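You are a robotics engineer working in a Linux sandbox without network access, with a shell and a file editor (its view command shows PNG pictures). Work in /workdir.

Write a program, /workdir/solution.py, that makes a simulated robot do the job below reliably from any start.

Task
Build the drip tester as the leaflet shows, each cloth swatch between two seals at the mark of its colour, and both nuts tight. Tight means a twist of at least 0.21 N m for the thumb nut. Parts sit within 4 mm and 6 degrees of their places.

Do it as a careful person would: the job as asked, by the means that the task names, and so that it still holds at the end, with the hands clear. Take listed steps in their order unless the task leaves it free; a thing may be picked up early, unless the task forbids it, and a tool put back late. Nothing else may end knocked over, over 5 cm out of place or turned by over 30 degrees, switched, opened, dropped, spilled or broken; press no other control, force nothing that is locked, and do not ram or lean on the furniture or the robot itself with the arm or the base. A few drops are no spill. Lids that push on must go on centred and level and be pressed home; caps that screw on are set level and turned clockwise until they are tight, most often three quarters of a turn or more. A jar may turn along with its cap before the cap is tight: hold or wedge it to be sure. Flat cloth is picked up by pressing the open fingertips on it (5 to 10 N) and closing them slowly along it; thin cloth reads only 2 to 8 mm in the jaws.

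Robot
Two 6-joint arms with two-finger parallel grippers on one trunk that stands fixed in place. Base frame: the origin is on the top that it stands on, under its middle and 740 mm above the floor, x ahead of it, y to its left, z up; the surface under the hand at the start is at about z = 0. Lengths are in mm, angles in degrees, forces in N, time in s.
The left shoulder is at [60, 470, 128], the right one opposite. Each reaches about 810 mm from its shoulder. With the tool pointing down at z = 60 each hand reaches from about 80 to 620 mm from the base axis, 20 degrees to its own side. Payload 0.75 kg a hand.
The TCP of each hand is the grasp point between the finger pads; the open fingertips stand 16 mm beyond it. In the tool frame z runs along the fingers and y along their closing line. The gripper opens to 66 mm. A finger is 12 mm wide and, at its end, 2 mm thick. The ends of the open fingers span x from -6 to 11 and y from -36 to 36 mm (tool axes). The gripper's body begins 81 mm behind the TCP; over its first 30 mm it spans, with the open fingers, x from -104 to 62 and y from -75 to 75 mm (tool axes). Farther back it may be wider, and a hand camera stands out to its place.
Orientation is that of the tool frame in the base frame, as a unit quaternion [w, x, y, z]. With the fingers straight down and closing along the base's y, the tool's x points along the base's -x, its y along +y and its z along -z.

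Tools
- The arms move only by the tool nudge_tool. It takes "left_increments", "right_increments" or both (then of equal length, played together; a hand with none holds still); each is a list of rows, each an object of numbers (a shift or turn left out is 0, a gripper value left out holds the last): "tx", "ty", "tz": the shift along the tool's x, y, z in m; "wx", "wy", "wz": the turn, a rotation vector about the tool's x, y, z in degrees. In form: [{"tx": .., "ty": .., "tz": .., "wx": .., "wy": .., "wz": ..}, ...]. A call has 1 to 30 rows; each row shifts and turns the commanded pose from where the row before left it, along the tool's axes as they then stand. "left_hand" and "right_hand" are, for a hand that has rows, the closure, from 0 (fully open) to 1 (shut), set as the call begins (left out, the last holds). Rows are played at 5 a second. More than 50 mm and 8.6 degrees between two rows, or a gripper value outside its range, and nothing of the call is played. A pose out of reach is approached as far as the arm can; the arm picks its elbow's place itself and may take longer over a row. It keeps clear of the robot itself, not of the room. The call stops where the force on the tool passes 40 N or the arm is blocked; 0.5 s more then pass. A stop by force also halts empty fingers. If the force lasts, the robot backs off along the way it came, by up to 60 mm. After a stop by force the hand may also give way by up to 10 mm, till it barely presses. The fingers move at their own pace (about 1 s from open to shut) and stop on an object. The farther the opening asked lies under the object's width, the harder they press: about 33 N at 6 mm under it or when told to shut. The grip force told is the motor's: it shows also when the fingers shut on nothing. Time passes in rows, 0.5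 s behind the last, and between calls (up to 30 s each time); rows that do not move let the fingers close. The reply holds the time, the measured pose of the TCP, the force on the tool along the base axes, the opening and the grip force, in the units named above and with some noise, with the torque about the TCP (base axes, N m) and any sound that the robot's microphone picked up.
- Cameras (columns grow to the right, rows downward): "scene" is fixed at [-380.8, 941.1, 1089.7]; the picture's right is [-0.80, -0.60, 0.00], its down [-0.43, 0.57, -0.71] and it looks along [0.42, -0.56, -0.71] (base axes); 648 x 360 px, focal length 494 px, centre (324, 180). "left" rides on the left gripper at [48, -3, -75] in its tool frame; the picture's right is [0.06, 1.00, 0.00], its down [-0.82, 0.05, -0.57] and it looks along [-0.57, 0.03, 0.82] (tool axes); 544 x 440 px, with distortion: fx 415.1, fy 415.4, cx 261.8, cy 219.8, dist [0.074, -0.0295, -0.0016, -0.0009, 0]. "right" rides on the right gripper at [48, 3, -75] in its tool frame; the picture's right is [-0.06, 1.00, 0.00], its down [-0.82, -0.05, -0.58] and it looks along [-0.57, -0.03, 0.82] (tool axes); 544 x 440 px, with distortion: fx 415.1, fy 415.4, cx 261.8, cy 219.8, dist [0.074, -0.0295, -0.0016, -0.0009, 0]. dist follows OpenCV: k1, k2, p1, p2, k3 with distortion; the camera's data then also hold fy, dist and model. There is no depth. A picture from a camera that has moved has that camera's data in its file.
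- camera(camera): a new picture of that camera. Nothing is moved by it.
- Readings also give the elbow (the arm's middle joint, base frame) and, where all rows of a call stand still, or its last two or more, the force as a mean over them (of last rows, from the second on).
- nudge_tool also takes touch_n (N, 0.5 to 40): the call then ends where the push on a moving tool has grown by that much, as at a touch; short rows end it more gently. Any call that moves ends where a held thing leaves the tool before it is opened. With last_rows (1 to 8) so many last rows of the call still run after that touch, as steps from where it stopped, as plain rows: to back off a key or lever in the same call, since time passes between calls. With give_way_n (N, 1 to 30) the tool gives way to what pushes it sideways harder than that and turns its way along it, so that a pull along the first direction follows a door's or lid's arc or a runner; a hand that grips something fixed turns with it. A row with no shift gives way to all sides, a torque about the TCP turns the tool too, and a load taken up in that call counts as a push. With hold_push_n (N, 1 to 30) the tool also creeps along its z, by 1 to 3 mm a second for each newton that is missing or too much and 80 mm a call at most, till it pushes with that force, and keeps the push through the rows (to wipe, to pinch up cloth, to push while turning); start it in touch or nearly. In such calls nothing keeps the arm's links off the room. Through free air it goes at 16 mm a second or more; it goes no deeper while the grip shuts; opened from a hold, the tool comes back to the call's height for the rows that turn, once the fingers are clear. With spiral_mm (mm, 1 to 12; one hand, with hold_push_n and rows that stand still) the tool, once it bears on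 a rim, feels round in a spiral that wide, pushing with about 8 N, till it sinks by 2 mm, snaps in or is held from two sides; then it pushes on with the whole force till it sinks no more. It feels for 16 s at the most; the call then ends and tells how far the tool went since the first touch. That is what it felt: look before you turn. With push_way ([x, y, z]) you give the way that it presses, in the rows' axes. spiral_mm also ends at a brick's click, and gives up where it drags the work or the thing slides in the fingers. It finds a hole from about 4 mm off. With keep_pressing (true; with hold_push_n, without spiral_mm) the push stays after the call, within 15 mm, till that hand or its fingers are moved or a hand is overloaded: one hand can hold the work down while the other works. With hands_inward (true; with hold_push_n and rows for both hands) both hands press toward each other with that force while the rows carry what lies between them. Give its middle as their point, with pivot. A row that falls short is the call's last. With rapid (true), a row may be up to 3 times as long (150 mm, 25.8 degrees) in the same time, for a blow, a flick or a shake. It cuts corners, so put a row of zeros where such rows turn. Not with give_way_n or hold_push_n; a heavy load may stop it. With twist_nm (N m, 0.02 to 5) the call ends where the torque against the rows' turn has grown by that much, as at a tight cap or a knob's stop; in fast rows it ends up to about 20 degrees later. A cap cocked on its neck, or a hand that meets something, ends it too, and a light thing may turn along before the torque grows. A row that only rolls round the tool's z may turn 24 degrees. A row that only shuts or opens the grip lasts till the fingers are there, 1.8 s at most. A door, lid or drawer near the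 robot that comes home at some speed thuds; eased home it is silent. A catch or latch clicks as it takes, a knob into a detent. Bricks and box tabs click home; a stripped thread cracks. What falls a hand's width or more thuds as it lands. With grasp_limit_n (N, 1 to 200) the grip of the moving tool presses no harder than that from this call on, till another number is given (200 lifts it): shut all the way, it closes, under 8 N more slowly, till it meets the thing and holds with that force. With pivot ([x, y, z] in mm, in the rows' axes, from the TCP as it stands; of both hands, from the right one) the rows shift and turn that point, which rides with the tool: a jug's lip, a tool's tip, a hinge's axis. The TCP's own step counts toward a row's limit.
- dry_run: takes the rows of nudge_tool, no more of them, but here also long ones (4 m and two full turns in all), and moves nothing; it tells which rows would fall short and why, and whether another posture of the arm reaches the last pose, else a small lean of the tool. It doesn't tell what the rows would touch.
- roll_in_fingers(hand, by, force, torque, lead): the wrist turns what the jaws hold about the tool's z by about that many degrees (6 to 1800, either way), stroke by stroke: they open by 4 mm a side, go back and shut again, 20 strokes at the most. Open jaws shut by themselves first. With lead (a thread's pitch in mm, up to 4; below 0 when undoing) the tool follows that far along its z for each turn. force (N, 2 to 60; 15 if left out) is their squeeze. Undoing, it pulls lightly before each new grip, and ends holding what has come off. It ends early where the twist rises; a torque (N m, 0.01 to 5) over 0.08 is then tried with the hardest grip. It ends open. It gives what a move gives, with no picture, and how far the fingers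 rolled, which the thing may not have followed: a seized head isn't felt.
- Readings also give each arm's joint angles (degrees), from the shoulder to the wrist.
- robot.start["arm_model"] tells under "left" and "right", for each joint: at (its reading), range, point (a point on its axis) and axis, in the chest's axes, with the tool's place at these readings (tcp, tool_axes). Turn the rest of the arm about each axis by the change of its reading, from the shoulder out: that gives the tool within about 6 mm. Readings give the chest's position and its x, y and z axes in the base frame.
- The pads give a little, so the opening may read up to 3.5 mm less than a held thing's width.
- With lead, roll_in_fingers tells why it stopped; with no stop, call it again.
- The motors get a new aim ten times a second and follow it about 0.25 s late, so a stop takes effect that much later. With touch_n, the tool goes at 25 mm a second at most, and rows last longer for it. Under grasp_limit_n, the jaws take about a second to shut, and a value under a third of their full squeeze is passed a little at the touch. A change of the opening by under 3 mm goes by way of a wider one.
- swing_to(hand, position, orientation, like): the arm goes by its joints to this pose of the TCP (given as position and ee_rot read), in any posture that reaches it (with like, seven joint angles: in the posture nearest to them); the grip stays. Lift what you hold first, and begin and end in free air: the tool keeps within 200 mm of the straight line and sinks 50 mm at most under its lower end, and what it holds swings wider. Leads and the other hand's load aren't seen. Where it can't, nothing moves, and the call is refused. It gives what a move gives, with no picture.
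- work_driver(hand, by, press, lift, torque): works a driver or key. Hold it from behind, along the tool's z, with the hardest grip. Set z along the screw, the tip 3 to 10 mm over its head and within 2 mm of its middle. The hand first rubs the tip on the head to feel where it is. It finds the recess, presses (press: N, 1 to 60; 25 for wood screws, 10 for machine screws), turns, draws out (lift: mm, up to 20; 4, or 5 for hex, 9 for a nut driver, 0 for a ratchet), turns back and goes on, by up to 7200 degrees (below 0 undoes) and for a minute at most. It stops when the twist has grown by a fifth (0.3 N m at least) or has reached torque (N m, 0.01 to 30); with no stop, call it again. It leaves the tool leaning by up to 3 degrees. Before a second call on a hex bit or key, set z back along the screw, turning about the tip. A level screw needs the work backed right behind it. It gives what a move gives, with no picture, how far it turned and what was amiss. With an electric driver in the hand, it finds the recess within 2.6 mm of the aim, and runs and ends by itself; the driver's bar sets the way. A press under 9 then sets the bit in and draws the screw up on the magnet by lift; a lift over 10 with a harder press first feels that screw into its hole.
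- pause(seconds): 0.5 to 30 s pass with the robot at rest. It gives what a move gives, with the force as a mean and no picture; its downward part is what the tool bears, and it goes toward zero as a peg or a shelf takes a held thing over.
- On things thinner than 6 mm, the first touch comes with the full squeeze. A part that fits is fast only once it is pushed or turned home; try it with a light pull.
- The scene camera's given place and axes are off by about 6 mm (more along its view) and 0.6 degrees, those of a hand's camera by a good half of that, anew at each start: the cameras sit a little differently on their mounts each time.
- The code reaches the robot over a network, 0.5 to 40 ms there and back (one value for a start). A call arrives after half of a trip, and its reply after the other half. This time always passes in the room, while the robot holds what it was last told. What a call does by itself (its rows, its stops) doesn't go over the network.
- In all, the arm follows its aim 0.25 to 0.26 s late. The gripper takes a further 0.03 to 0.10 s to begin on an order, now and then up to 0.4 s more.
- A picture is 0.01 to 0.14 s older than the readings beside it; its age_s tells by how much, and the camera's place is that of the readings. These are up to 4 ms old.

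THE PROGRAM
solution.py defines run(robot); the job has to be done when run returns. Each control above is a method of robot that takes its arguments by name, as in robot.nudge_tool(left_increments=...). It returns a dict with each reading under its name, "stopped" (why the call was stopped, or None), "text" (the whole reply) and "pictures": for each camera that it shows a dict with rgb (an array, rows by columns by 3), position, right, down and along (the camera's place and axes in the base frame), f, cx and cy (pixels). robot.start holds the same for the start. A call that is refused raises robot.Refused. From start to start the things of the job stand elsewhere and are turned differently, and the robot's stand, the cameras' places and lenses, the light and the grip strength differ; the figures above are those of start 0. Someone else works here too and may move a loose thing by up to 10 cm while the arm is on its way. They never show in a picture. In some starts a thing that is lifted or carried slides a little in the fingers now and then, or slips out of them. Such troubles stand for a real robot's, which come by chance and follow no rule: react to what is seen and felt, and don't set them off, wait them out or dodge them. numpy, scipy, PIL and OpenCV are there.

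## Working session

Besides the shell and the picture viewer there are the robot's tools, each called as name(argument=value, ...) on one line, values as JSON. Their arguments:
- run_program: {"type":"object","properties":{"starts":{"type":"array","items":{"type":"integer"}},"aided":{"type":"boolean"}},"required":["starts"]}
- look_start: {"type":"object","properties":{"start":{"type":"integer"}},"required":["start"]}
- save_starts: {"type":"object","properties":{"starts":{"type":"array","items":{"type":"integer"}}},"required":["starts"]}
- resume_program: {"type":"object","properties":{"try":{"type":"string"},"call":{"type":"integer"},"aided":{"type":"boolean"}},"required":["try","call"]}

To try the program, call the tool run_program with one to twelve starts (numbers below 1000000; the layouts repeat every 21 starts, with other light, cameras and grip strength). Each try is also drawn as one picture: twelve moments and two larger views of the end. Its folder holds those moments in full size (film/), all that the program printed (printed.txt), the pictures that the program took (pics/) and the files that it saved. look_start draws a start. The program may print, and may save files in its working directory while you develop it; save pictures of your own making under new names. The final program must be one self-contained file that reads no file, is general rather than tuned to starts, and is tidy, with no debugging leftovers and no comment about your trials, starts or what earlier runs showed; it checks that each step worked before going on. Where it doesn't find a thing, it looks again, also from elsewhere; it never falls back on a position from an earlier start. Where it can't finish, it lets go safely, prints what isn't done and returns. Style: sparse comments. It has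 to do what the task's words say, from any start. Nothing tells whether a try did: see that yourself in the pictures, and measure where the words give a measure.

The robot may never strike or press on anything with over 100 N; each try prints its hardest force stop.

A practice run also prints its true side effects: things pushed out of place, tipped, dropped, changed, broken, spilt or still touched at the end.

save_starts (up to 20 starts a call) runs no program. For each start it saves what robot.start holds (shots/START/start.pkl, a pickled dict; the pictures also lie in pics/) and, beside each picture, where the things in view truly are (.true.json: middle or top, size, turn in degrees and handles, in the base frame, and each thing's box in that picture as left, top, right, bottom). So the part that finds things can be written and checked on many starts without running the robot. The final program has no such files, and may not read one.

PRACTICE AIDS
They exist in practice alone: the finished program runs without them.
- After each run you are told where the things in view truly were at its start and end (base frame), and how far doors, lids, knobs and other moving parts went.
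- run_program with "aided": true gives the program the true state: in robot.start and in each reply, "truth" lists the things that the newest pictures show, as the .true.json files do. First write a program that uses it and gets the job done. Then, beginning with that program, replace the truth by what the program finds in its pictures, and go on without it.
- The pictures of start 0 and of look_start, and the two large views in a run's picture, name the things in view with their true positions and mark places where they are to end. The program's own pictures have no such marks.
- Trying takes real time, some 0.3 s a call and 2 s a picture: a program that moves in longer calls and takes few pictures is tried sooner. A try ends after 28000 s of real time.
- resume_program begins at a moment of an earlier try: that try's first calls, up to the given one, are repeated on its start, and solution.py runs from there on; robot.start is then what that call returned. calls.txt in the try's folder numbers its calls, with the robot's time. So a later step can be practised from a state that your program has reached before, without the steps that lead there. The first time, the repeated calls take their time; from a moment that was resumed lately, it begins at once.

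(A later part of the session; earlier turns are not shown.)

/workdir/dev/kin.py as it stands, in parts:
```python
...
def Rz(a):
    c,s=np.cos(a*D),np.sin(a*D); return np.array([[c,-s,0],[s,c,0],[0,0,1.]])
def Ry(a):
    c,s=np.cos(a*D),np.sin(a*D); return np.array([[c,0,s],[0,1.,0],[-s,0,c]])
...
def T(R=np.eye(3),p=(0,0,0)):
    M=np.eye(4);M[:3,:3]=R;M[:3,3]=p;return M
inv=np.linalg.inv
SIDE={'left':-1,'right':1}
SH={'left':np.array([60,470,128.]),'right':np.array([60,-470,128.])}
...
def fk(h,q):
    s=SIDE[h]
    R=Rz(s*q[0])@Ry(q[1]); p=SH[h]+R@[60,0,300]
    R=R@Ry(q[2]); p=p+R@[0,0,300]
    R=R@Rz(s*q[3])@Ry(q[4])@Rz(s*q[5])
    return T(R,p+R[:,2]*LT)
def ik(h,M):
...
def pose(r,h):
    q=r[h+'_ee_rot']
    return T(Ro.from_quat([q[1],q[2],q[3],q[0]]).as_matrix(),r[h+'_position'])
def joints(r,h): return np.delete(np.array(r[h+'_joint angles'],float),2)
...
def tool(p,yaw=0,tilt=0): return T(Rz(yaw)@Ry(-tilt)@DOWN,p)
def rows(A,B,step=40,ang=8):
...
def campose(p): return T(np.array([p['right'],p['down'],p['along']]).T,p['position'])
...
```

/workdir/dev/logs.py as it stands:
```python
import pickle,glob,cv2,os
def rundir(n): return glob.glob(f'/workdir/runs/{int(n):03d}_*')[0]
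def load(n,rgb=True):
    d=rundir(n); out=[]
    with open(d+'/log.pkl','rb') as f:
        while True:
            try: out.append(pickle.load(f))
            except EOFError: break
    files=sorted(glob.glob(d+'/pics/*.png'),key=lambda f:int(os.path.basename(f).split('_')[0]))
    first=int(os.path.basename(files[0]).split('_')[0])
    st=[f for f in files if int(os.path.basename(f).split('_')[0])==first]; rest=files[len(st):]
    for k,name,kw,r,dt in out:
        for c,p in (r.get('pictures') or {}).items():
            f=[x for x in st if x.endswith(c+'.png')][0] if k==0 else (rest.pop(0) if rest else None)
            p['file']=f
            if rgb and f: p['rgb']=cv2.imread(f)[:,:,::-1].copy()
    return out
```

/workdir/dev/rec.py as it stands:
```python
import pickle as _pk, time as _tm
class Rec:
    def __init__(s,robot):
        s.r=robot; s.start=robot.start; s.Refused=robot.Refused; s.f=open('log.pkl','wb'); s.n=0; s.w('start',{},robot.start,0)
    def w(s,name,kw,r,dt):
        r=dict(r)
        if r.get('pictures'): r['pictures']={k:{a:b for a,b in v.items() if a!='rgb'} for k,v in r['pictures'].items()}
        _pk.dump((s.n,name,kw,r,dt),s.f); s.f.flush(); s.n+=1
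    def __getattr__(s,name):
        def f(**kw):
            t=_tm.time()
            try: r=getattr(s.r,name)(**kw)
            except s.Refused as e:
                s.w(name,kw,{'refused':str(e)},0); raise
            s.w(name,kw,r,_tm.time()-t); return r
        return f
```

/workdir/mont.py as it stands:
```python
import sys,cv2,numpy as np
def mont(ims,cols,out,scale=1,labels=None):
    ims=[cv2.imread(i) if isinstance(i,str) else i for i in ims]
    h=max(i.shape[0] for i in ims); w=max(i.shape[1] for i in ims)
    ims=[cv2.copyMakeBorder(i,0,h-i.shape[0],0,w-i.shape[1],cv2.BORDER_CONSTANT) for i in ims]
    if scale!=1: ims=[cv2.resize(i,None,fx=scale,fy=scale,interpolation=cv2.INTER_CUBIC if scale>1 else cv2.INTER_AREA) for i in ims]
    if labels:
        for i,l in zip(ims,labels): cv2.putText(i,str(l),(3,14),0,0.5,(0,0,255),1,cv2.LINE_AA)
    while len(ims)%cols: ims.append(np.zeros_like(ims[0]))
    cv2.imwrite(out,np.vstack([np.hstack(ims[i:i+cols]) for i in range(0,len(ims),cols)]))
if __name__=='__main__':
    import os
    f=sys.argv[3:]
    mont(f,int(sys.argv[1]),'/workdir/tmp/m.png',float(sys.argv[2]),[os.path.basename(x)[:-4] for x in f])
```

View /workdir/tmp/b.png

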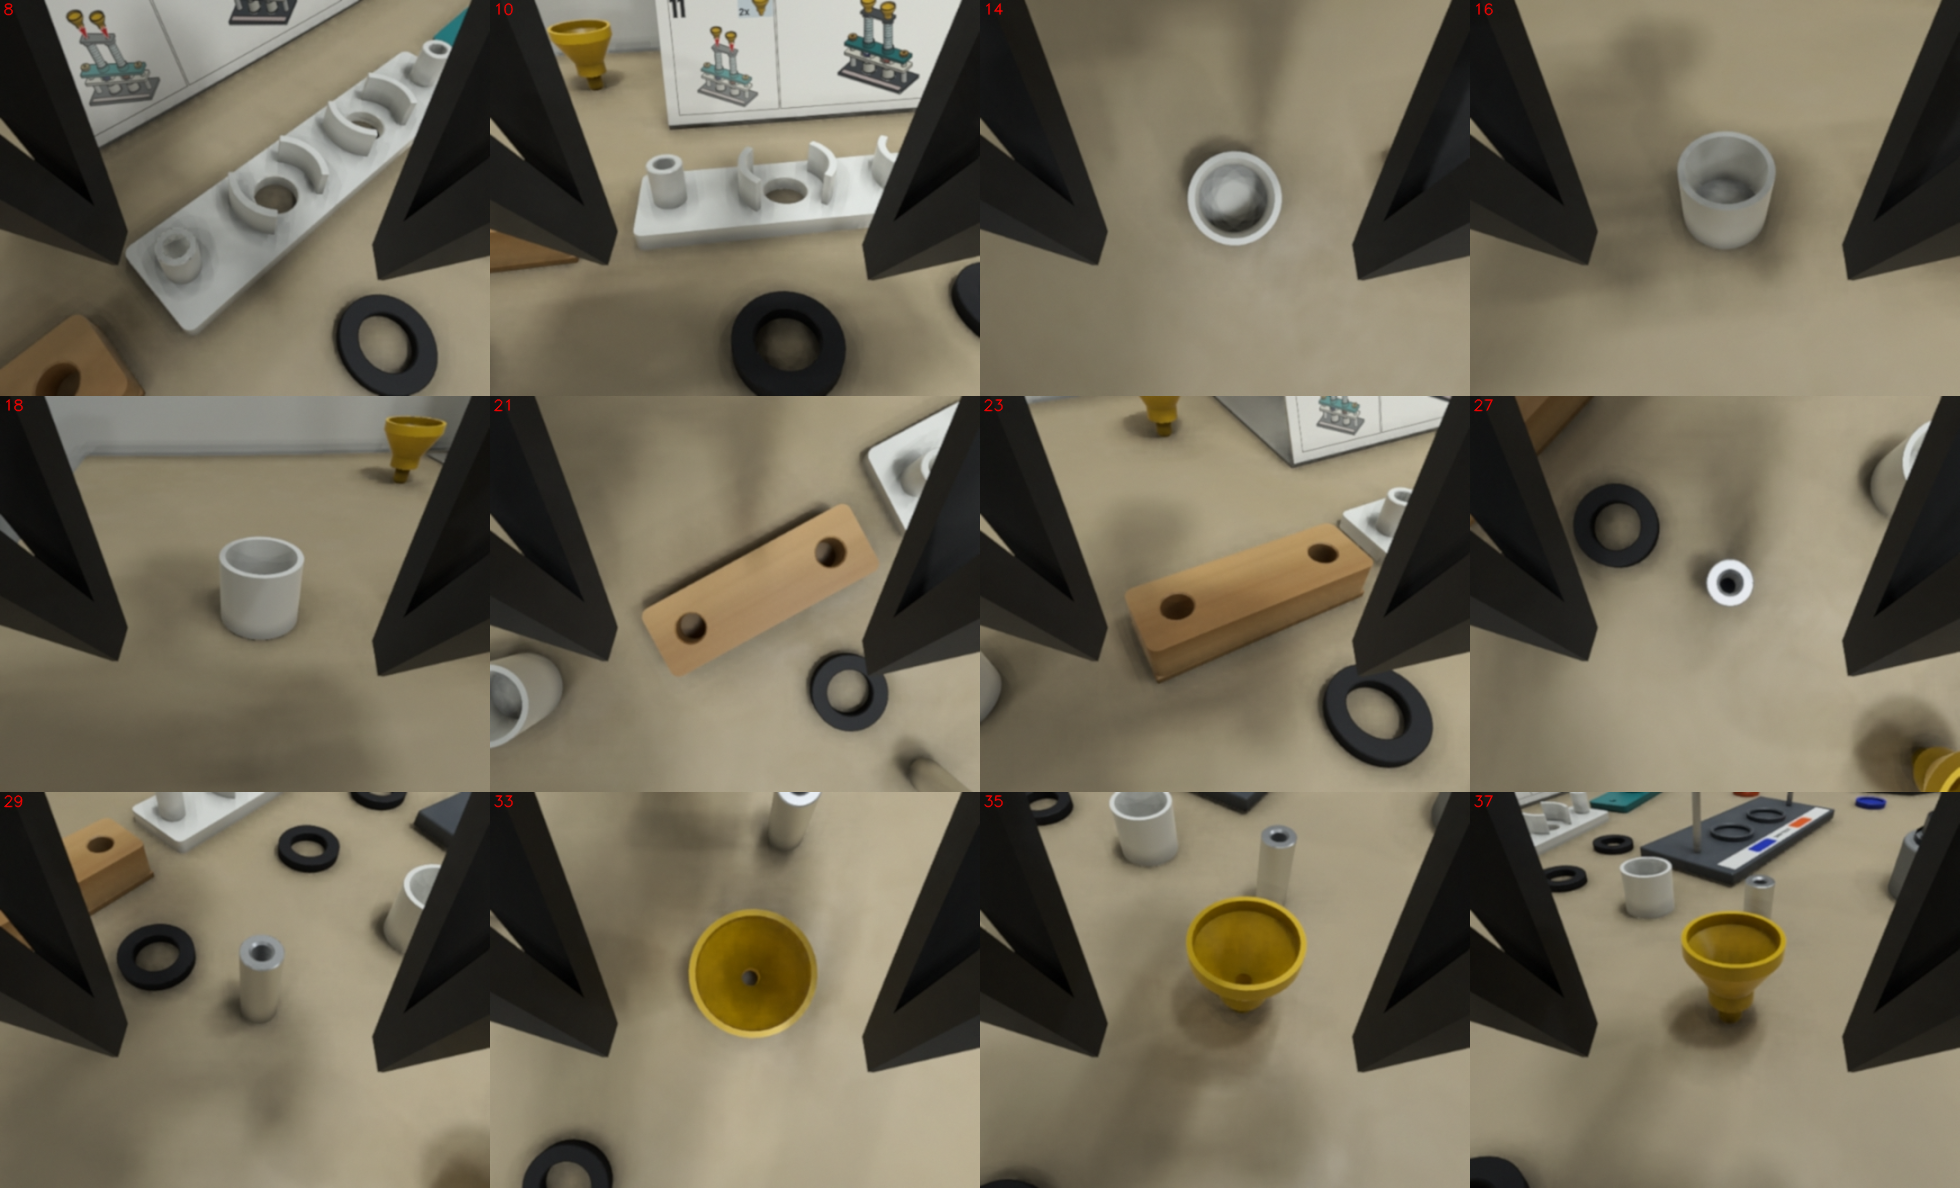

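View /workdir/tmp/m.png

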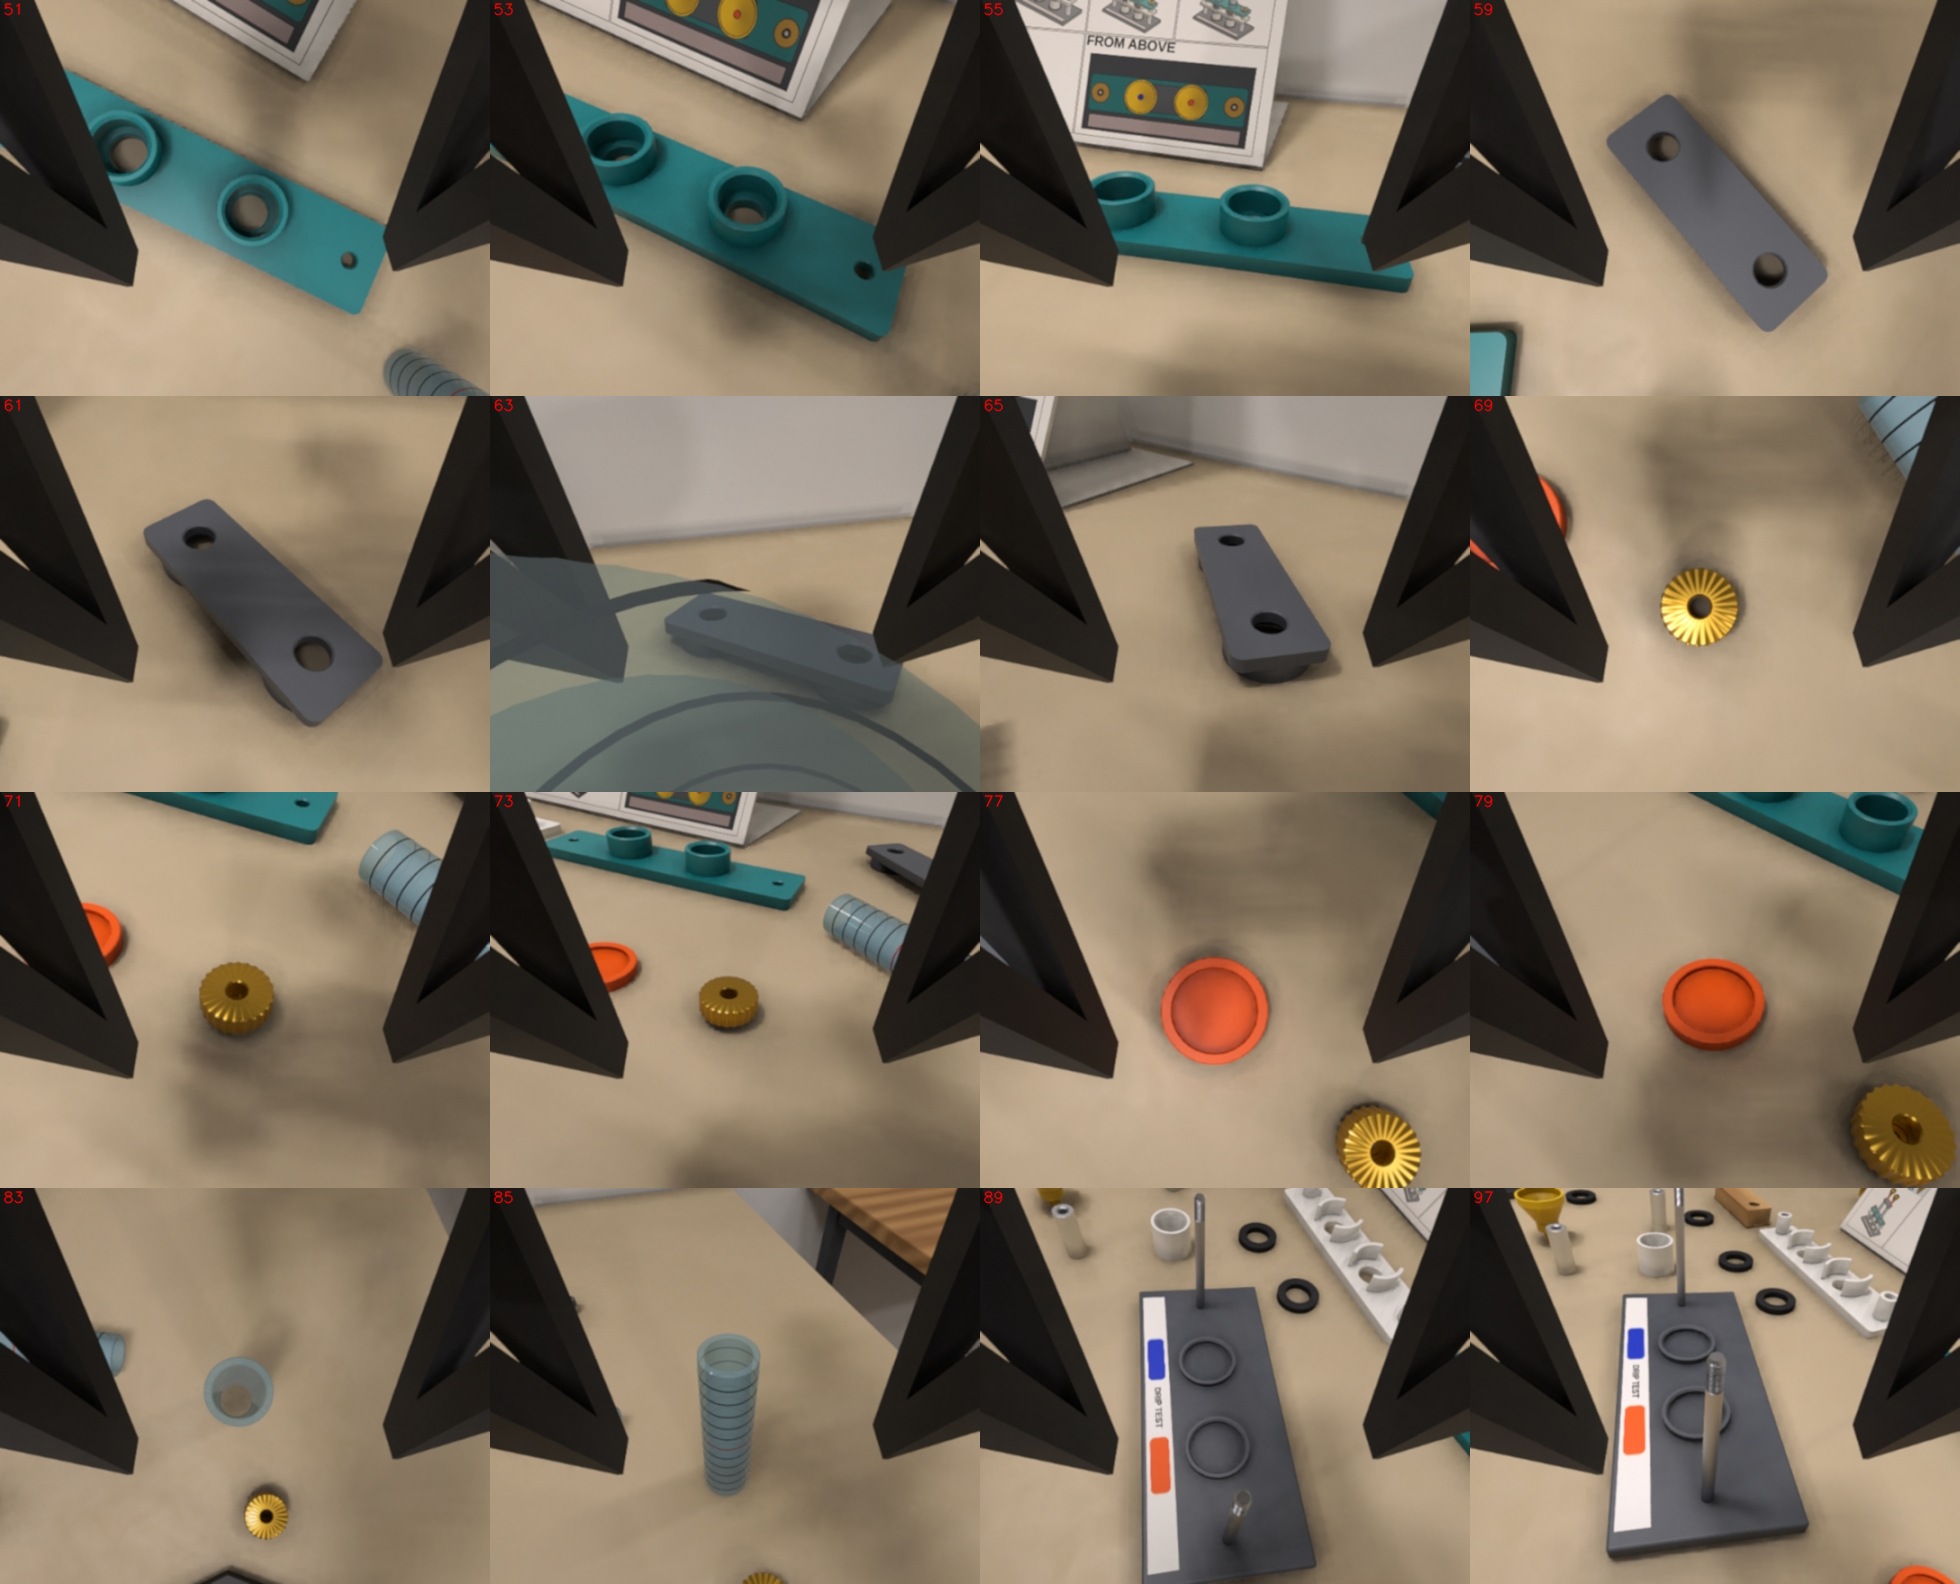

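```bash
cd /workdir; cat > dev/t2.py <<'EOF'
from logs import *
L=load(5,False)
for k,name,kw,r,dt in L:
    if k in (21,69,83,97,98): print(k,[(t['name'],t['centre'],t['size'],t['tilt'],t['yaw']) for t in r['truth']][-3:],len(r['truth']), r['pictures'][kw['camera']]['age_s'])
names=set()
for k,name,kw,r,dt in L:
    for t in r.get('truth',[]): names.add((t['name'],tuple(t['size'])))
print(names)
import numpy as np
print('nudge',sum(d for k,n,kw,r,d in L if n=='nudge_tool'),'cam',np.mean([d for k,n,kw,r,d in L if n=='camera']))
print([r['pictures'][kw['camera']]['age_s'] for k,n,kw,r,d in L if n=='camera'])
EOF
python3 dev/t2.py; cat > dev/crop.py <<'EOF'
import sys; sys.path.insert(0,'/workdir')
from mont import *
from logs import *
# crop.py run cols size k:u:v:half ...   (u,v in the rotated picture)
L=load(sys.argv[1],False); cols=int(sys.argv[2]); S=int(sys.argv[3]); ims=[];lab=[]
for a in sys.argv[4:]:
    k,u,v,h=map(int,a.split(':'))
    f=list(L[k][3]['pictures'].values())[0]['file']; im=cv2.imread(f)
    if 'scene' not in f: im=cv2.rotate(im,cv2.ROTATE_180)
    c=cv2.getRectSubPix(im,(2*h,2*h),(u-.5,v-.5)); c=(255*(c/255.)**0.75).astype(np.uint8)
    ims.append(cv2.resize(c,(S,S),interpolation=cv2.INTER_CUBIC)); lab.append(a)
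mont(ims,cols,'/workdir/tmp/m.png',1,lab)
EOF
python3 dev/crop.py 5 4 480 97:272:240:70 73:265:232:50 71:263:226:55 37:292:195:75 18:460:60:50 53:285:230:60 65:330:260:75 29:290:205:60
```

```text
21 [('rubber seal', [338.0, 100.0, 4.0], [44.0, 44.0, 8.0], 0, -91.0), ('rubber seal', [193.0, 351.0, 4.0], [44.0, 44.0, 8.0], 0, 152.0), ('orange swatch hoop', [273.0, -288.0, 4.0], [44.0, 44.0, 8.0], 0, -68.0)] 16 0.049
69 [('rubber seal', [338.0, 100.0, 4.0], [44.0, 44.0, 8.0], 0, -91.0), ('rubber seal', [193.0, 351.0, 4.0], [44.0, 44.0, 8.0], 0, 152.0), ('orange swatch hoop', [273.0, -288.0, 4.0], [44.0, 44.0, 8.0], 0, -68.0)] 16 0.051
83 [('rubber seal', [338.0, 100.0, 4.0], [44.0, 44.0, 8.0], 0, -91.0), ('rubber seal', [193.0, 351.0, 4.0], [44.0, 44.0, 8.0], 0, 152.0), ('orange swatch hoop', [273.0, -288.0, 4.0], [44.0, 44.0, 8.0], 0, -68.0)] 16 0.031
97 [('rubber seal', [338.0, 100.0, 4.0], [44.0, 44.0, 8.0], 0, -91.0), ('rubber seal', [193.0, 351.0, 4.0], [44.0, 44.0, 8.0], 0, 152.0), ('orange swatch hoop', [273.0, -288.0, 4.0], [44.0, 44.0, 8.0], 0, -68.0)] 16 0.034
98 [('rubber seal', [338.0, 100.0, 4.0], [44.0, 44.0, 8.0], 0, -91.0), ('rubber seal', [193.0, 351.0, 4.0], [44.0, 44.0, 8.0], 0, 152.0), ('orange swatch hoop', [273.0, -288.0, 4.0], [44.0, 44.0, 8.0], 0, -68.0)] 16 0.061
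{('drip cup', (40.0, 40.0, 36.0)), ('teal upper plate', (248.0, 56.0, 28.0)), ('drip tester base', (260.0, 116.0, 127.0)), ('tube yoke', (122.0, 42.0, 17.0)), ('spacer sleeve', (20.0, 20.0, 50.0)), ('orange swatch hoop', (44.0, 44.0, 8.0)), ('water tube', (30.0, 30.0, 120.0)), ('funnel', (52.0, 52.0, 56.0)), ('white lower plate', (248.0, 56.0, 34.0)), ('rubber seal', (44.0, 44.0, 8.0)), ('blue swatch hoop', (44.0, 44.0, 8.0))}
nudge 80.69088053703308 cam 1.015298036968007
[0.028, 0.02, 0.033, 0.03, 0.032, 0.043, 0.049, 0.053, 0.037, 0.039, 0.033, 0.045, 0.046, 0.041, 0.031, 0.034, 0.036, 0.049, 0.024, 0.046, 0.026, 0.04, 0.051, 0.029, 0.04, 0.036, 0.025, 0.031, 0.044, 0.051, 0.038, 0.03, 0.034, 0.061]
```

View /workdir/tmp/m.png

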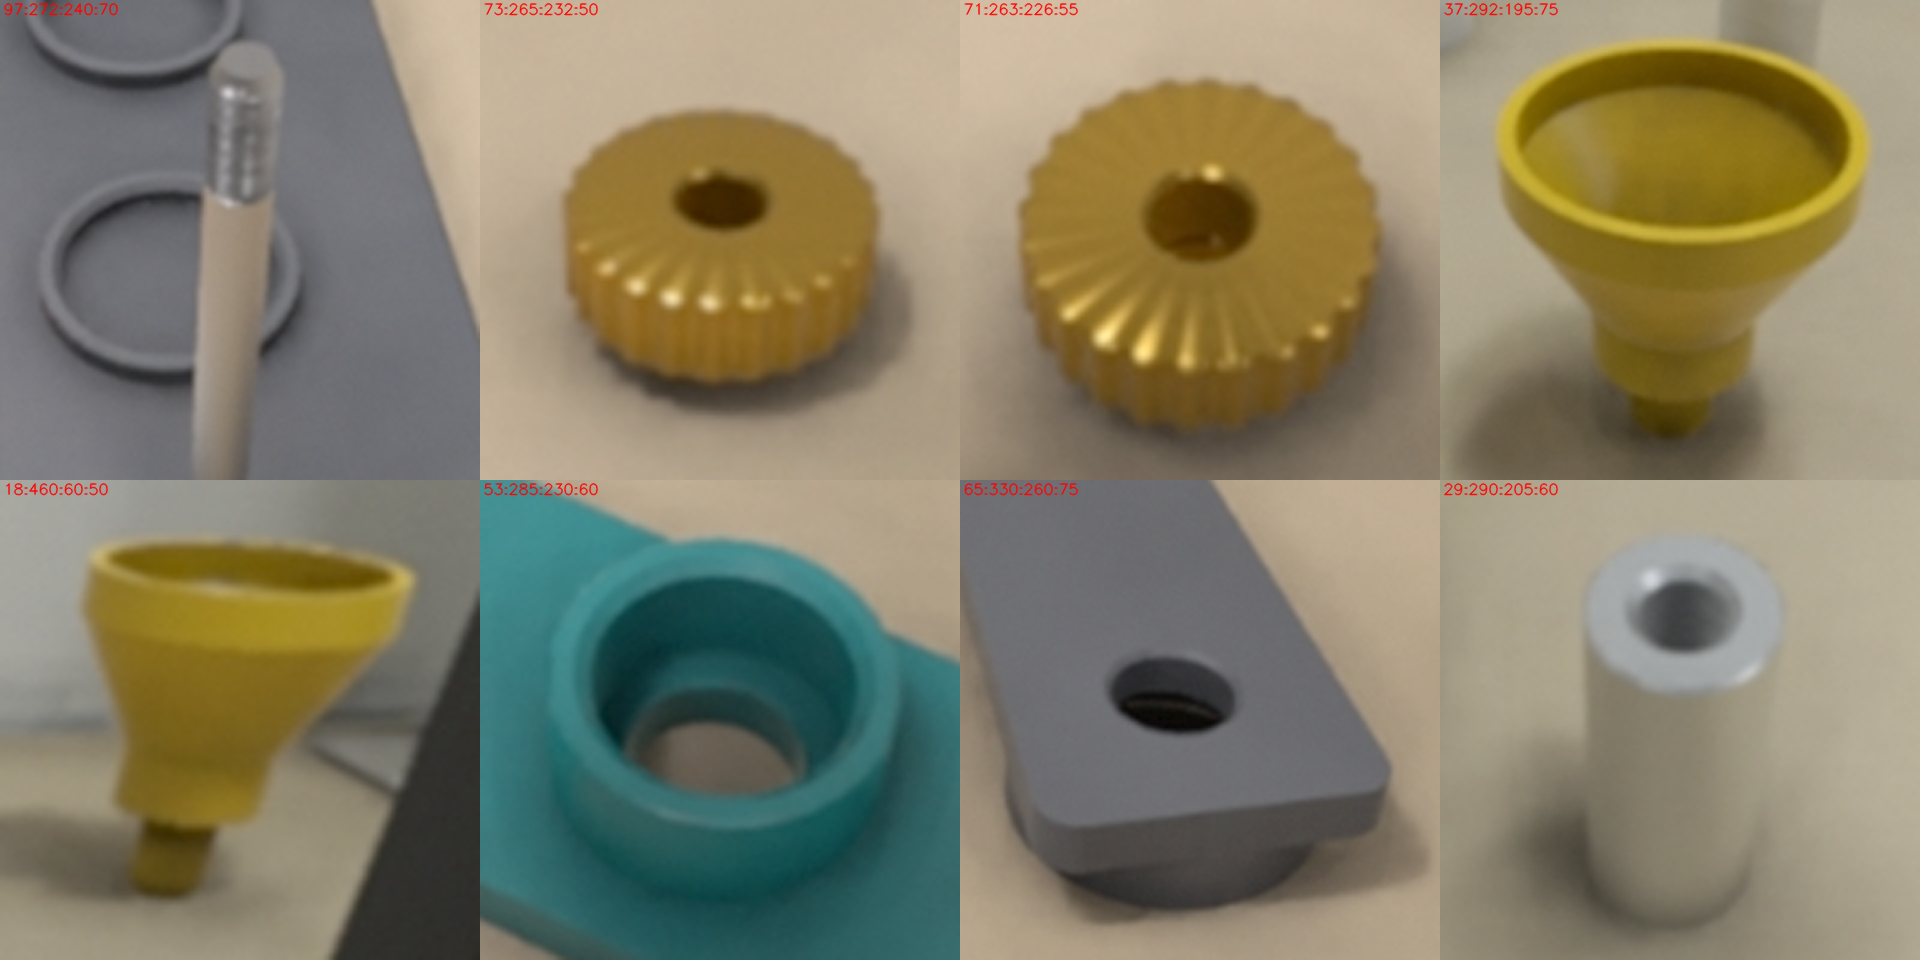

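```bash
cd /workdir; cat > dev/ex.py <<'EOF'
from kin import *
from rec import Rec
np.set_printoptions(precision=2,suppress=True,linewidth=160)
class Ex:
    def __init__(s,robot):
        s.robot=Rec(robot); s.r=robot.start
        s.cmd={h:pose(s.r,h) for h in SIDE}
        s.X={h:inv(pose(s.r,h))@campose(s.r['pictures'][h]) for h in SIDE}
    def go(s,h,M,settle=1,**kw):
        q0=ik(h,s.cmd[h]); q1=ik(h,M)
        if q1 is None: print('unreachable',h,M[:3,3]); return False
        for n in range(1,90):
            P=[s.cmd[h]]+[fk(h,q0+(q1-q0)*i/n) for i in range(1,n+1)]
            if all(len(rows(a,b,48,8.3))==1 for a,b in zip(P,P[1:])): break
        rr=[rows(a,b,48,8.3)[0] for a,b in zip(P,P[1:])]+[{}]*settle
        for i in range(0,len(rr),30):
            s.r=s.robot.nudge_tool(**{h+'_increments':rr[i:i+30]},**kw)
        s.cmd[h]=M
        if s.r['stopped']: print(s.robot.n-1,'stopped',s.r['stopped'])
        return True
    def view(s,h,t,dist,az,el,daz=0):
        t=np.array(t,float)
        if az is None: az=np.degrees(np.arctan2(*(t-SH[h])[1::-1]))
        C=T(Rz(az+daz)@Ry(el-90)@np.array([[0,1,0],[1,0,0],[0,0,-1.]])); C[:3,3]=t-C[:3,2]*dist
        return C@inv(s.X[h])
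    def pic(s,h,note=''):
        s.robot.camera(camera=h)
        if note: print('pic',s.robot.n-1,note)
EOF
cat > dev/e3.py <<'EOF'
import sys; sys.path.insert(0,'/workdir/dev')
from ex import *
def run(robot):
    e=Ex(robot); L,R='left','right'
    b=np.array([t['centre'] for t in robot.start['truth'] if 'base' in t['name']][0]); b[2]=20
    rng=np.random.default_rng(int(b[0]))
    e.go(L,tool((300,400,280)));e.go(R,tool((300,-400,280)))
    if b[1]>100:
        for x,y,yaw,t in ((470,210,-10,25),(440,110,-15,25)):
            if e.go(L,tool((x,y,230),yaw,t)): e.pic(L,'leaflet')
        e.go(L,tool((300,400,280)))
        if e.go(R,tool((410,-30,230),15,30)): e.pic(R,'leaflet')
        e.go(R,tool((300,-400,280)))
    else:
        e.go(L,tool((300,130,200),-90,35)); e.go(R,tool((300,-130,250),90,30))
        for yaw in (90,0,-60):
            if e.go(R,tool((300,-130,230),yaw,0)): e.pic(L,'gripper')
        e.go(L,tool((300,400,280)));e.go(R,tool((300,-400,280)))
    for h in SIDE:
        for c in (0.25,0.5,0.75,1,0):
            e.go(h,e.cmd[h],settle=4,**{h+'_hand':c}); e.pic(h,f'closure {c} {e.r[h+"_grip_width"]}')
        n=0
        while n<18:
            M=e.view(h,b+np.r_[rng.uniform(-30,30,2),0],rng.uniform(240,360),None,rng.uniform(40,90),rng.uniform(-100,100) if n%3 else rng.uniform(-170,170))
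            if M[2,3]<185 or (M@[-104,0,-81,1])[2]<190 or M[0,3]>400 or M[0,3]<170 or ik(h,M) is None: continue
            q0,q1=ik(h,e.cmd[h]),ik(h,M)
            if min(fk(h,q0+(q1-q0)*t)[2,3] for t in np.linspace(0,1,9))<165: continue
            e.go(h,M); e.pic(h); n+=1
        for d in (260,280,240,300):
            M=e.view(h,b,d,None,52)
            if ik(h,M) is not None and ik(h,M)[2]>20: break
        e.go(h,M); q=ik(h,M); print('hyst',h,e.robot.n,q)
        if h==(L if b[1]>0 else R):
          for i,d in enumerate([1]*6+[-1]*12+[1]*12):
            q=q+0.3*d; e.go(h,fk(h,q),settle=0); print(e.robot.n-1,d,joints(e.r,h)-q,e.r[h+'_force'],e.r[h+'_ft_torque'])
            if i%2: e.pic(h)
        e.go(h,tool((300,-400*SIDE[h],280)))
EOF
cp dev/e3.py solution.py
```

```text
(no output)
```

run_program(starts=[7,18], aided=true)

```text
start 7: the program ran to its end; ended at 154 s after 151 calls; force stops 0; side effects: none; picture: runs/006_start7/film.png
truly, at the start (base frame, mm): drip tester base middle [256.0, 151.0, 63.0], turned -89.0 degrees; white lower plate middle [380.0, 298.0, 17.0], turned -85.0 degrees; teal upper plate middle [368.0, 0.0, 14.0], turned -90.0 degrees; tube yoke middle [334.0, -204.0, 9.0], turned -59.0 degrees; drip cup middle [175.0, 363.0, 18.0], turned -46.0 degrees; spacer sleeve middle [408.0, 614.0, 25.0], turned 14.0 degrees; rubber seal middle [264.0, 339.0, 4.0], turned -111.0 degrees; rubber seal middle [240.0, 522.0, 4.0], turned -90.0 degrees; blue swatch hoop middle [474.0, -148.0, 4.0], turned 108.0 degrees; water tube middle [436.0, -86.0, 60.0], turned -15.0 degrees; funnel middle [438.0, 546.0, 17.0], turned 107.0 degrees; drip cup middle [125.0, 614.0, 18.0], turned -63.0 degrees; spacer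 sleeve middle [486.0, 428.0, 25.0], turned -163.0 degrees; rubber seal middle [282.0, 412.0, 4.0], turned -93.0 degrees; rubber seal middle [293.0, 586.0, 4.0], turned 103.0 degrees; orange swatch hoop middle [143.0, 176.0, 4.0], turned 79.0 degrees
truly, at the end (base frame, mm): drip tester base middle [256.0, 151.0, 63.0], turned -89.0 degrees; white lower plate middle [380.0, 298.0, 17.0], turned -85.0 degrees; teal upper plate middle [368.0, 0.0, 14.0], turned -90.0 degrees; tube yoke middle [334.0, -204.0, 9.0], turned -59.0 degrees; drip cup middle [175.0, 363.0, 18.0], turned -46.0 degrees; rubber seal middle [264.0, 339.0, 4.0], turned -111.0 degrees; rubber seal middle [240.0, 522.0, 4.0], turned -90.0 degrees; blue swatch hoop middle [474.0, -148.0, 4.0], turned 108.0 degrees; water tube middle [436.0, -86.0, 60.0], turned -15.0 degrees; funnel middle [438.0, 546.0, 17.0], turned 107.0 degrees; drip cup middle [125.0, 614.0, 18.0], turned -63.0 degrees; spacer sleeve middle [486.0, 428.0, 25.0], turned -163.0 degrees; rubber seal middle [282.0, 412.0, 4.0], turned -93.0 degrees; rubber seal middle [293.0, 586.0, 4.0], turned 103.0 degrees; orange swatch hoop middle [143.0, 176.0, 4.0], turned 79.0 degrees; water tube middle [162.0, -276.0, 60.0], turned 71.0 degrees
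0.09 -0.5  -0.39  0.01 -0.21] [0.1, -0.5, 1.2] [-0.03, 0.01, -0.03]
61 1 [-0.29 -0.01 -0.3  -0.69 -0.19 -0.01] [0.5, 0.4, -0.1] [0.02, -0.01, -0.05]
62 1 [ 0.01 -0.11 -0.3  -0.89 -0.19  0.39] [1.1, 0.0, 0.6] [0.03, 0.0, -0.04]
64 1 [-0.29  0.09 -0.5  -0.49  0.11  0.09] [-0.1, -1.0, 0.2] [-0.01, 0.0, 0.03]
65 1 [-0.19 -0.21 -0.3  -0.79 -0.09  0.19] [0.9, 0.8, 1.1] [-0.02, 0.03, -0.04]
67 -1 [ 0.11  0.09 -0.   -0.69  0.31  0.39] [-0.3, -0.5, -0.6] [-0.01, 0.0, 0.06]
68 -1 [ 0.41  0.39  0.3  -0.69  0.21  0.39] [-0.8, -1.3, -0.9] [0.04, 0.02, 0.0]
70 -1 [ 0.61  0.69  0.4  -0.69  0.21  0.39] [-0.3, 0.3, -0.7] [0.03, 0.05, 0.0]
71 -1 [ 0.21  0.79  0.4  -0.39  0.41 -0.01] [0.1, -0.2, -1.8] [0.04, 0.04, 0.04]
73 -1 [ 0.31  0.79  0.4  -0.39  0.31  0.09] [-0.9, 0.0, -1.0] [0.04, 0.0, 0.04]
74 -1 [ 0.61  0.59  0.5  -0.59  0.11  0.39] [-0.5, 0.7, -2.1] [-0.01, 0.02, 0.01]
76 -1 [ 0.71  0.79  0.3  -0.59  0.31  0.59] [-0.3, 0.3, -2.1] [0.01, 0.02, 0.03]
77 -1 [ 0.61  0.79  0.3  -0.49  0.31  0.69] [0.5, -0.4, -0.6] [0.03, 0.05, 0.04]
79 -1 [ 0.61  0.59  0.4  -0.59  0.21  0.69] [-1.0, 0.5, -0.9] [0.02, 0.05, 0.01]
80 -1 [ 0.71  0.69  0.3  -0.49  0.51  0.59] [-0.8, -1.1, -1.5] [0.0, -0.01, 0.02]
82 -1 [ 0.61  0.59  0.6  -0.49  0.21  0.39] [-0.6, 0.6, -1.9] [0.0, 0.06, 0.01]
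83 -1 [ 0.71  0.49  0.5  -0.49  0.11  0.49] [-0.2, -0.2, -0.7] [0.03, 0.05, 0.02]
85 1 [ 0.31  0.19  0.2  -0.69  0.01  0.39] [-0.1, 0.0, 0.1] [0.02, -0.04, 0.04]
86 1 [ 0.01 -0.11 -0.1  -0.39  0.21  0.09] [-1.0, 0.7, 0.6] [-0.03, 0.03, -0.05]
88 1 [ 0.01 -0.11 -0.4  -0.79  0.01  0.09] [0.0, 0.6, 1.2] [0.05, -0.02, -0.03]
89 1 [-0.29 -0.11 -0.4  -0.49 -0.09 -0.11] [0.6, 0.0, 0.9] [-0.04, -0.04, -0.03]
91 1 [-0.09 -0.11 -0.2  -0.79 -0.19  0.19] [0.9, 1.3, 1.3] [0.03, -0.03, -0.04]
92 1 [-0.29 -0.21 -0.1  -0.59 -0.19 -0.01] [0.1, 0.4, 1.0] [-0.03, -0.01, -0.06]
94 1 [ 0.01 -0.21 -0.2  -0.99 -0.19  0.39] [-0.6, 0.1, 1.0] [0.01, -0.02, -0.05]
95 1 [-0.29 -0.21 -0.1  -0.69 -0.29  0.09] [0.6, 1.4, 0.9] [0.02, 0.01, -0.06]
97 1 [-0.09 -0.11 -0.2  -0.59 -0.29  0.19] [-0.2, 0.1, 0.7] [-0.01, -0.01, 0.03]
98 1 [-0.09 -0.31 -0.1  -0.79 -0.29  0.29] [1.0, -0.8, 0.5] [0.01, 0.0, -0.03]
100 1 [ 0.11 -0.01 -0.4  -0.99  0.21  0.49] [0.8, 0.4, 1.3] [0.0, -0.04, -0.07]
101 1 [-0.09 -0.01 -0.4  -0.79  0.01  0.29] [-0.6, 1.1, 0.3] [-0.02, 0.02, -0.03]
pic 105 closure 0.25 50.2
pic 107 closure 0.5 32.9
pic 109 closure 0.75 17.0
pic 111 closure 1 0.5
pic 113 closure 0 65.8
hyst right 151 [72.46 38.75 45.95 -0.11 92.46 -3.43]

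start 18: the program ran to its end; ended at 159 s after 155 calls; force stops 0; side effects: none; picture: runs/006_start18/film.png
truly, at the start (base frame, mm): drip tester base middle [255.0, -119.0, 63.0], turned -87.0 degrees; white lower plate middle [403.0, 23.0, 17.0], turned -98.0 degrees; teal upper plate middle [368.0, -250.0, 14.0], turned -90.0 degrees; tube yoke middle [435.0, -486.0, 9.0], turned 152.0 degrees; drip cup middle [144.0, 254.0, 18.0], turned -157.0 degrees; spacer sleeve middle [49.0, -64.0, 25.0], turned -65.0 degrees; rubber seal middle [287.0, 73.0, 4.0], turned 5.0 degrees; rubber seal middle [195.0, 171.0, 4.0], turned 77.0 degrees; blue swatch hoop middle [79.0, -186.0, 4.0], turned -86.0 degrees; water tube middle [450.0, -388.0, 60.0], turned -117.0 degrees; funnel middle [497.0, 258.0, 28.0], turned -64.0 degrees; drip cup middle [135.0, -80.0, 18.0], turned -171.0 degrees; spacer sleeve middle [189.0, 85.0, 25.0], turned 145.0 degrees; rubber seal middle [300.0, 163.0, 4.0], turned -75.0 degrees; rubber seal middle [196.0, 346.0, 4.0], turned -100.0 degrees; water tube middle [182.0, -393.0, 60.0], turned -63.0 degrees
truly, at the end (base frame, mm): drip tester base middle [255.0, -119.0, 63.0], turned -87.0 degrees; white lower plate middle [403.0, 23.0, 17.0], turned -98.0 degrees; teal upper plate middle [368.0, -250.0, 14.0], turned -90.0 degrees; tube yoke middle [435.0, -486.0, 9.0], turned 152.0 degrees; drip cup middle [144.0, 254.0, 18.0], turned -157.0 degrees; spacer sleeve middle [49.0, -64.0, 25.0], turned -65.0 degrees; rubber seal middle [287.0, 73.0, 4.0], turned 5.0 degrees; rubber seal middle [195.0, 171.0, 4.0], turned 77.0 degrees; blue swatch hoop middle [79.0, -186.0, 4.0], turned -86.0 degrees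; water tube middle [450.0, -388.0, 60.0], turned -117.0 degrees; funnel middle [497.0, 258.0, 28.0], turned -64.0 degrees; drip cup middle [135.0, -80.0, 18.0], turned -171.0 degrees; spacer sleeve middle [189.0, 85.0, 25.0], turned 145.0 degrees; rubber seal middle [300.0, 163.0, 4.0], turned -75.0 degrees; rubber seal middle [196.0, 346.0, 4.0], turned -100.0 degrees; orange swatch hoop middle [354.0, -584.0, 4.0], turned 5.0 degrees
1
hyst right 110 [ 61.02 -12.36 118.19   0.02  71.29  -3.42]
110 1 [-0.12  0.36 -0.59 -0.32  0.11 -0.18] [1.4, 1.4, 0.6] [0.01, -0.03, 0.03]
111 1 [ 0.08  0.06 -0.59 -0.62  0.11 -0.08] [1.0, 0.4, 0.9] [0.02, 0.0, 0.06]
113 1 [-0.02 -0.24 -0.59 -0.62  0.11  0.12] [0.9, 0.1, 0.6] [0.04, -0.04, 0.03]
114 1 [-0.02 -0.34 -0.39 -0.52 -0.09 -0.08] [0.3, 0.1, 1.3] [0.03, -0.02, 0.06]
116 1 [-0.02 -0.34 -0.49 -0.82  0.11 -0.18] [1.4, -0.2, 0.8] [0.02, -0.03, 0.03]
117 1 [-0.32 -0.34 -0.49 -0.42  0.11 -0.08] [-0.3, -1.0, 0.9] [0.01, -0.06, 0.04]
119 -1 [ 0.08 -0.04 -0.19 -0.42  0.31  0.32] [0.3, -1.2, -0.4] [0.04, 0.0, 0.01]
120 -1 [ 0.38  0.26  0.11 -0.22  0.11  0.62] [0.1, 1.1, 0.0] [0.01, 0.08, -0.01]
122 -1 [ 0.28  0.56  0.31 -0.12  0.41  0.62] [-0.4, 0.3, -1.9] [0.04, -0.02, -0.06]
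123 -1 [ 0.48  0.46  0.41 -0.32  0.41  0.52] [-0.1, -0.8, -0.7] [-0.05, 0.01, -0.03]
125 -1 [ 0.38  0.56  0.31 -0.32  0.51  0.62] [0.4, 0.3, -0.9] [-0.02, -0.01, -0.04]
126 -1 [ 0.58  0.56  0.41 -0.42  0.31  0.52] [0.3, 0.9, -1.0] [0.01, 0.04, -0.05]
128 -1 [ 0.38  0.66  0.31 -0.12  0.51  0.52] [0.3, -0.1, -1.3] [-0.01, 0.05, -0.02]
129 -1 [ 0.58  0.56  0.31 -0.32  0.21  0.72] [0.0, 0.2, -0.6] [0.02, 0.04, -0.03]
131 -1 [ 0.48  0.66  0.21 -0.42  0.51  0.32] [-0.7, 0.3, -1.0] [0.03, 0.04, -0.03]
132 -1 [ 0.58  0.56  0.41 -0.42  0.41  0.52] [-0.2, -0.4, -1.8] [-0.02, 0.02, -0.07]
134 -1 [ 0.38  0.66  0.31 -0.22  0.61  0.42] [-0.5, -0.2, -2.0] [0.01, 0.03, -0.03]
135 -1 [ 0.48  0.46  0.31 -0.42  0.31  0.52] [-0.3, 1.6, -1.2] [-0.04, 0.03, -0.02]
137 1 [ 0.18  0.16  0.01 -0.52  0.21  0.22] [0.7, 0.0, -0.5] [-0.01, -0.03, -0.05]
138 1 [-0.12 -0.14 -0.29 -0.52  0.11  0.02] [-0.2, -0.4, 0.0] [0.04, -0.03, 0.01]
140 1 [-0.12 -0.34 -0.49 -0.62  0.21 -0.18] [-0.1, -0.3, 1.3] [0.04, -0.01, 0.0]
141 1 [-0.12 -0.34 -0.39 -0.62  0.11 -0.38] [1.0, -0.8, 0.0] [0.03, -0.02, 0.0]
143 1 [-0.12 -0.34 -0.49 -0.62  0.01  0.12] [0.6, -0.6, 1.2] [0.0, 0.0, 0.04]
144 1 [-0.22 -0.44 -0.49 -0.42  0.11 -0.18] [0.6, 0.0, 1.4] [0.01, 0.0, 0.1]
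146 1 [-0.22 -0.44 -0.39 -0.42  0.01 -0.28] [1.5, 0.8, 0.9] [0.0, -0.04, 0.05]
147 1 [ 0.08 -0.44 -0.49 -0.62  0.21 -0.08] [1.4, 0.5, 1.2] [0.0, -0.02, 0.03]
149 1 [-0.22 -0.44 -0.49 -0.52  0.21  0.02] [0.1, 0.4, 0.3] [0.02, -0.04, 0.04]
150 1 [-0.32 -0.44 -0.49 -0.52  0.11 -0.28] [0.4, 0.3, 1.3] [0.01, -0.07, 0.08]
152 1 [ 0.08 -0.34 -0.59 -0.82  0.11  0.02] [1.3, 0.7, 0.1] [0.01, -0.04, 0.04]
153 1 [-0.22 -0.24 -0.59 -0.42  0.11  0.12] [-0.2, 0.1, -0.4] [0.01, 0.0, 0.02]
```

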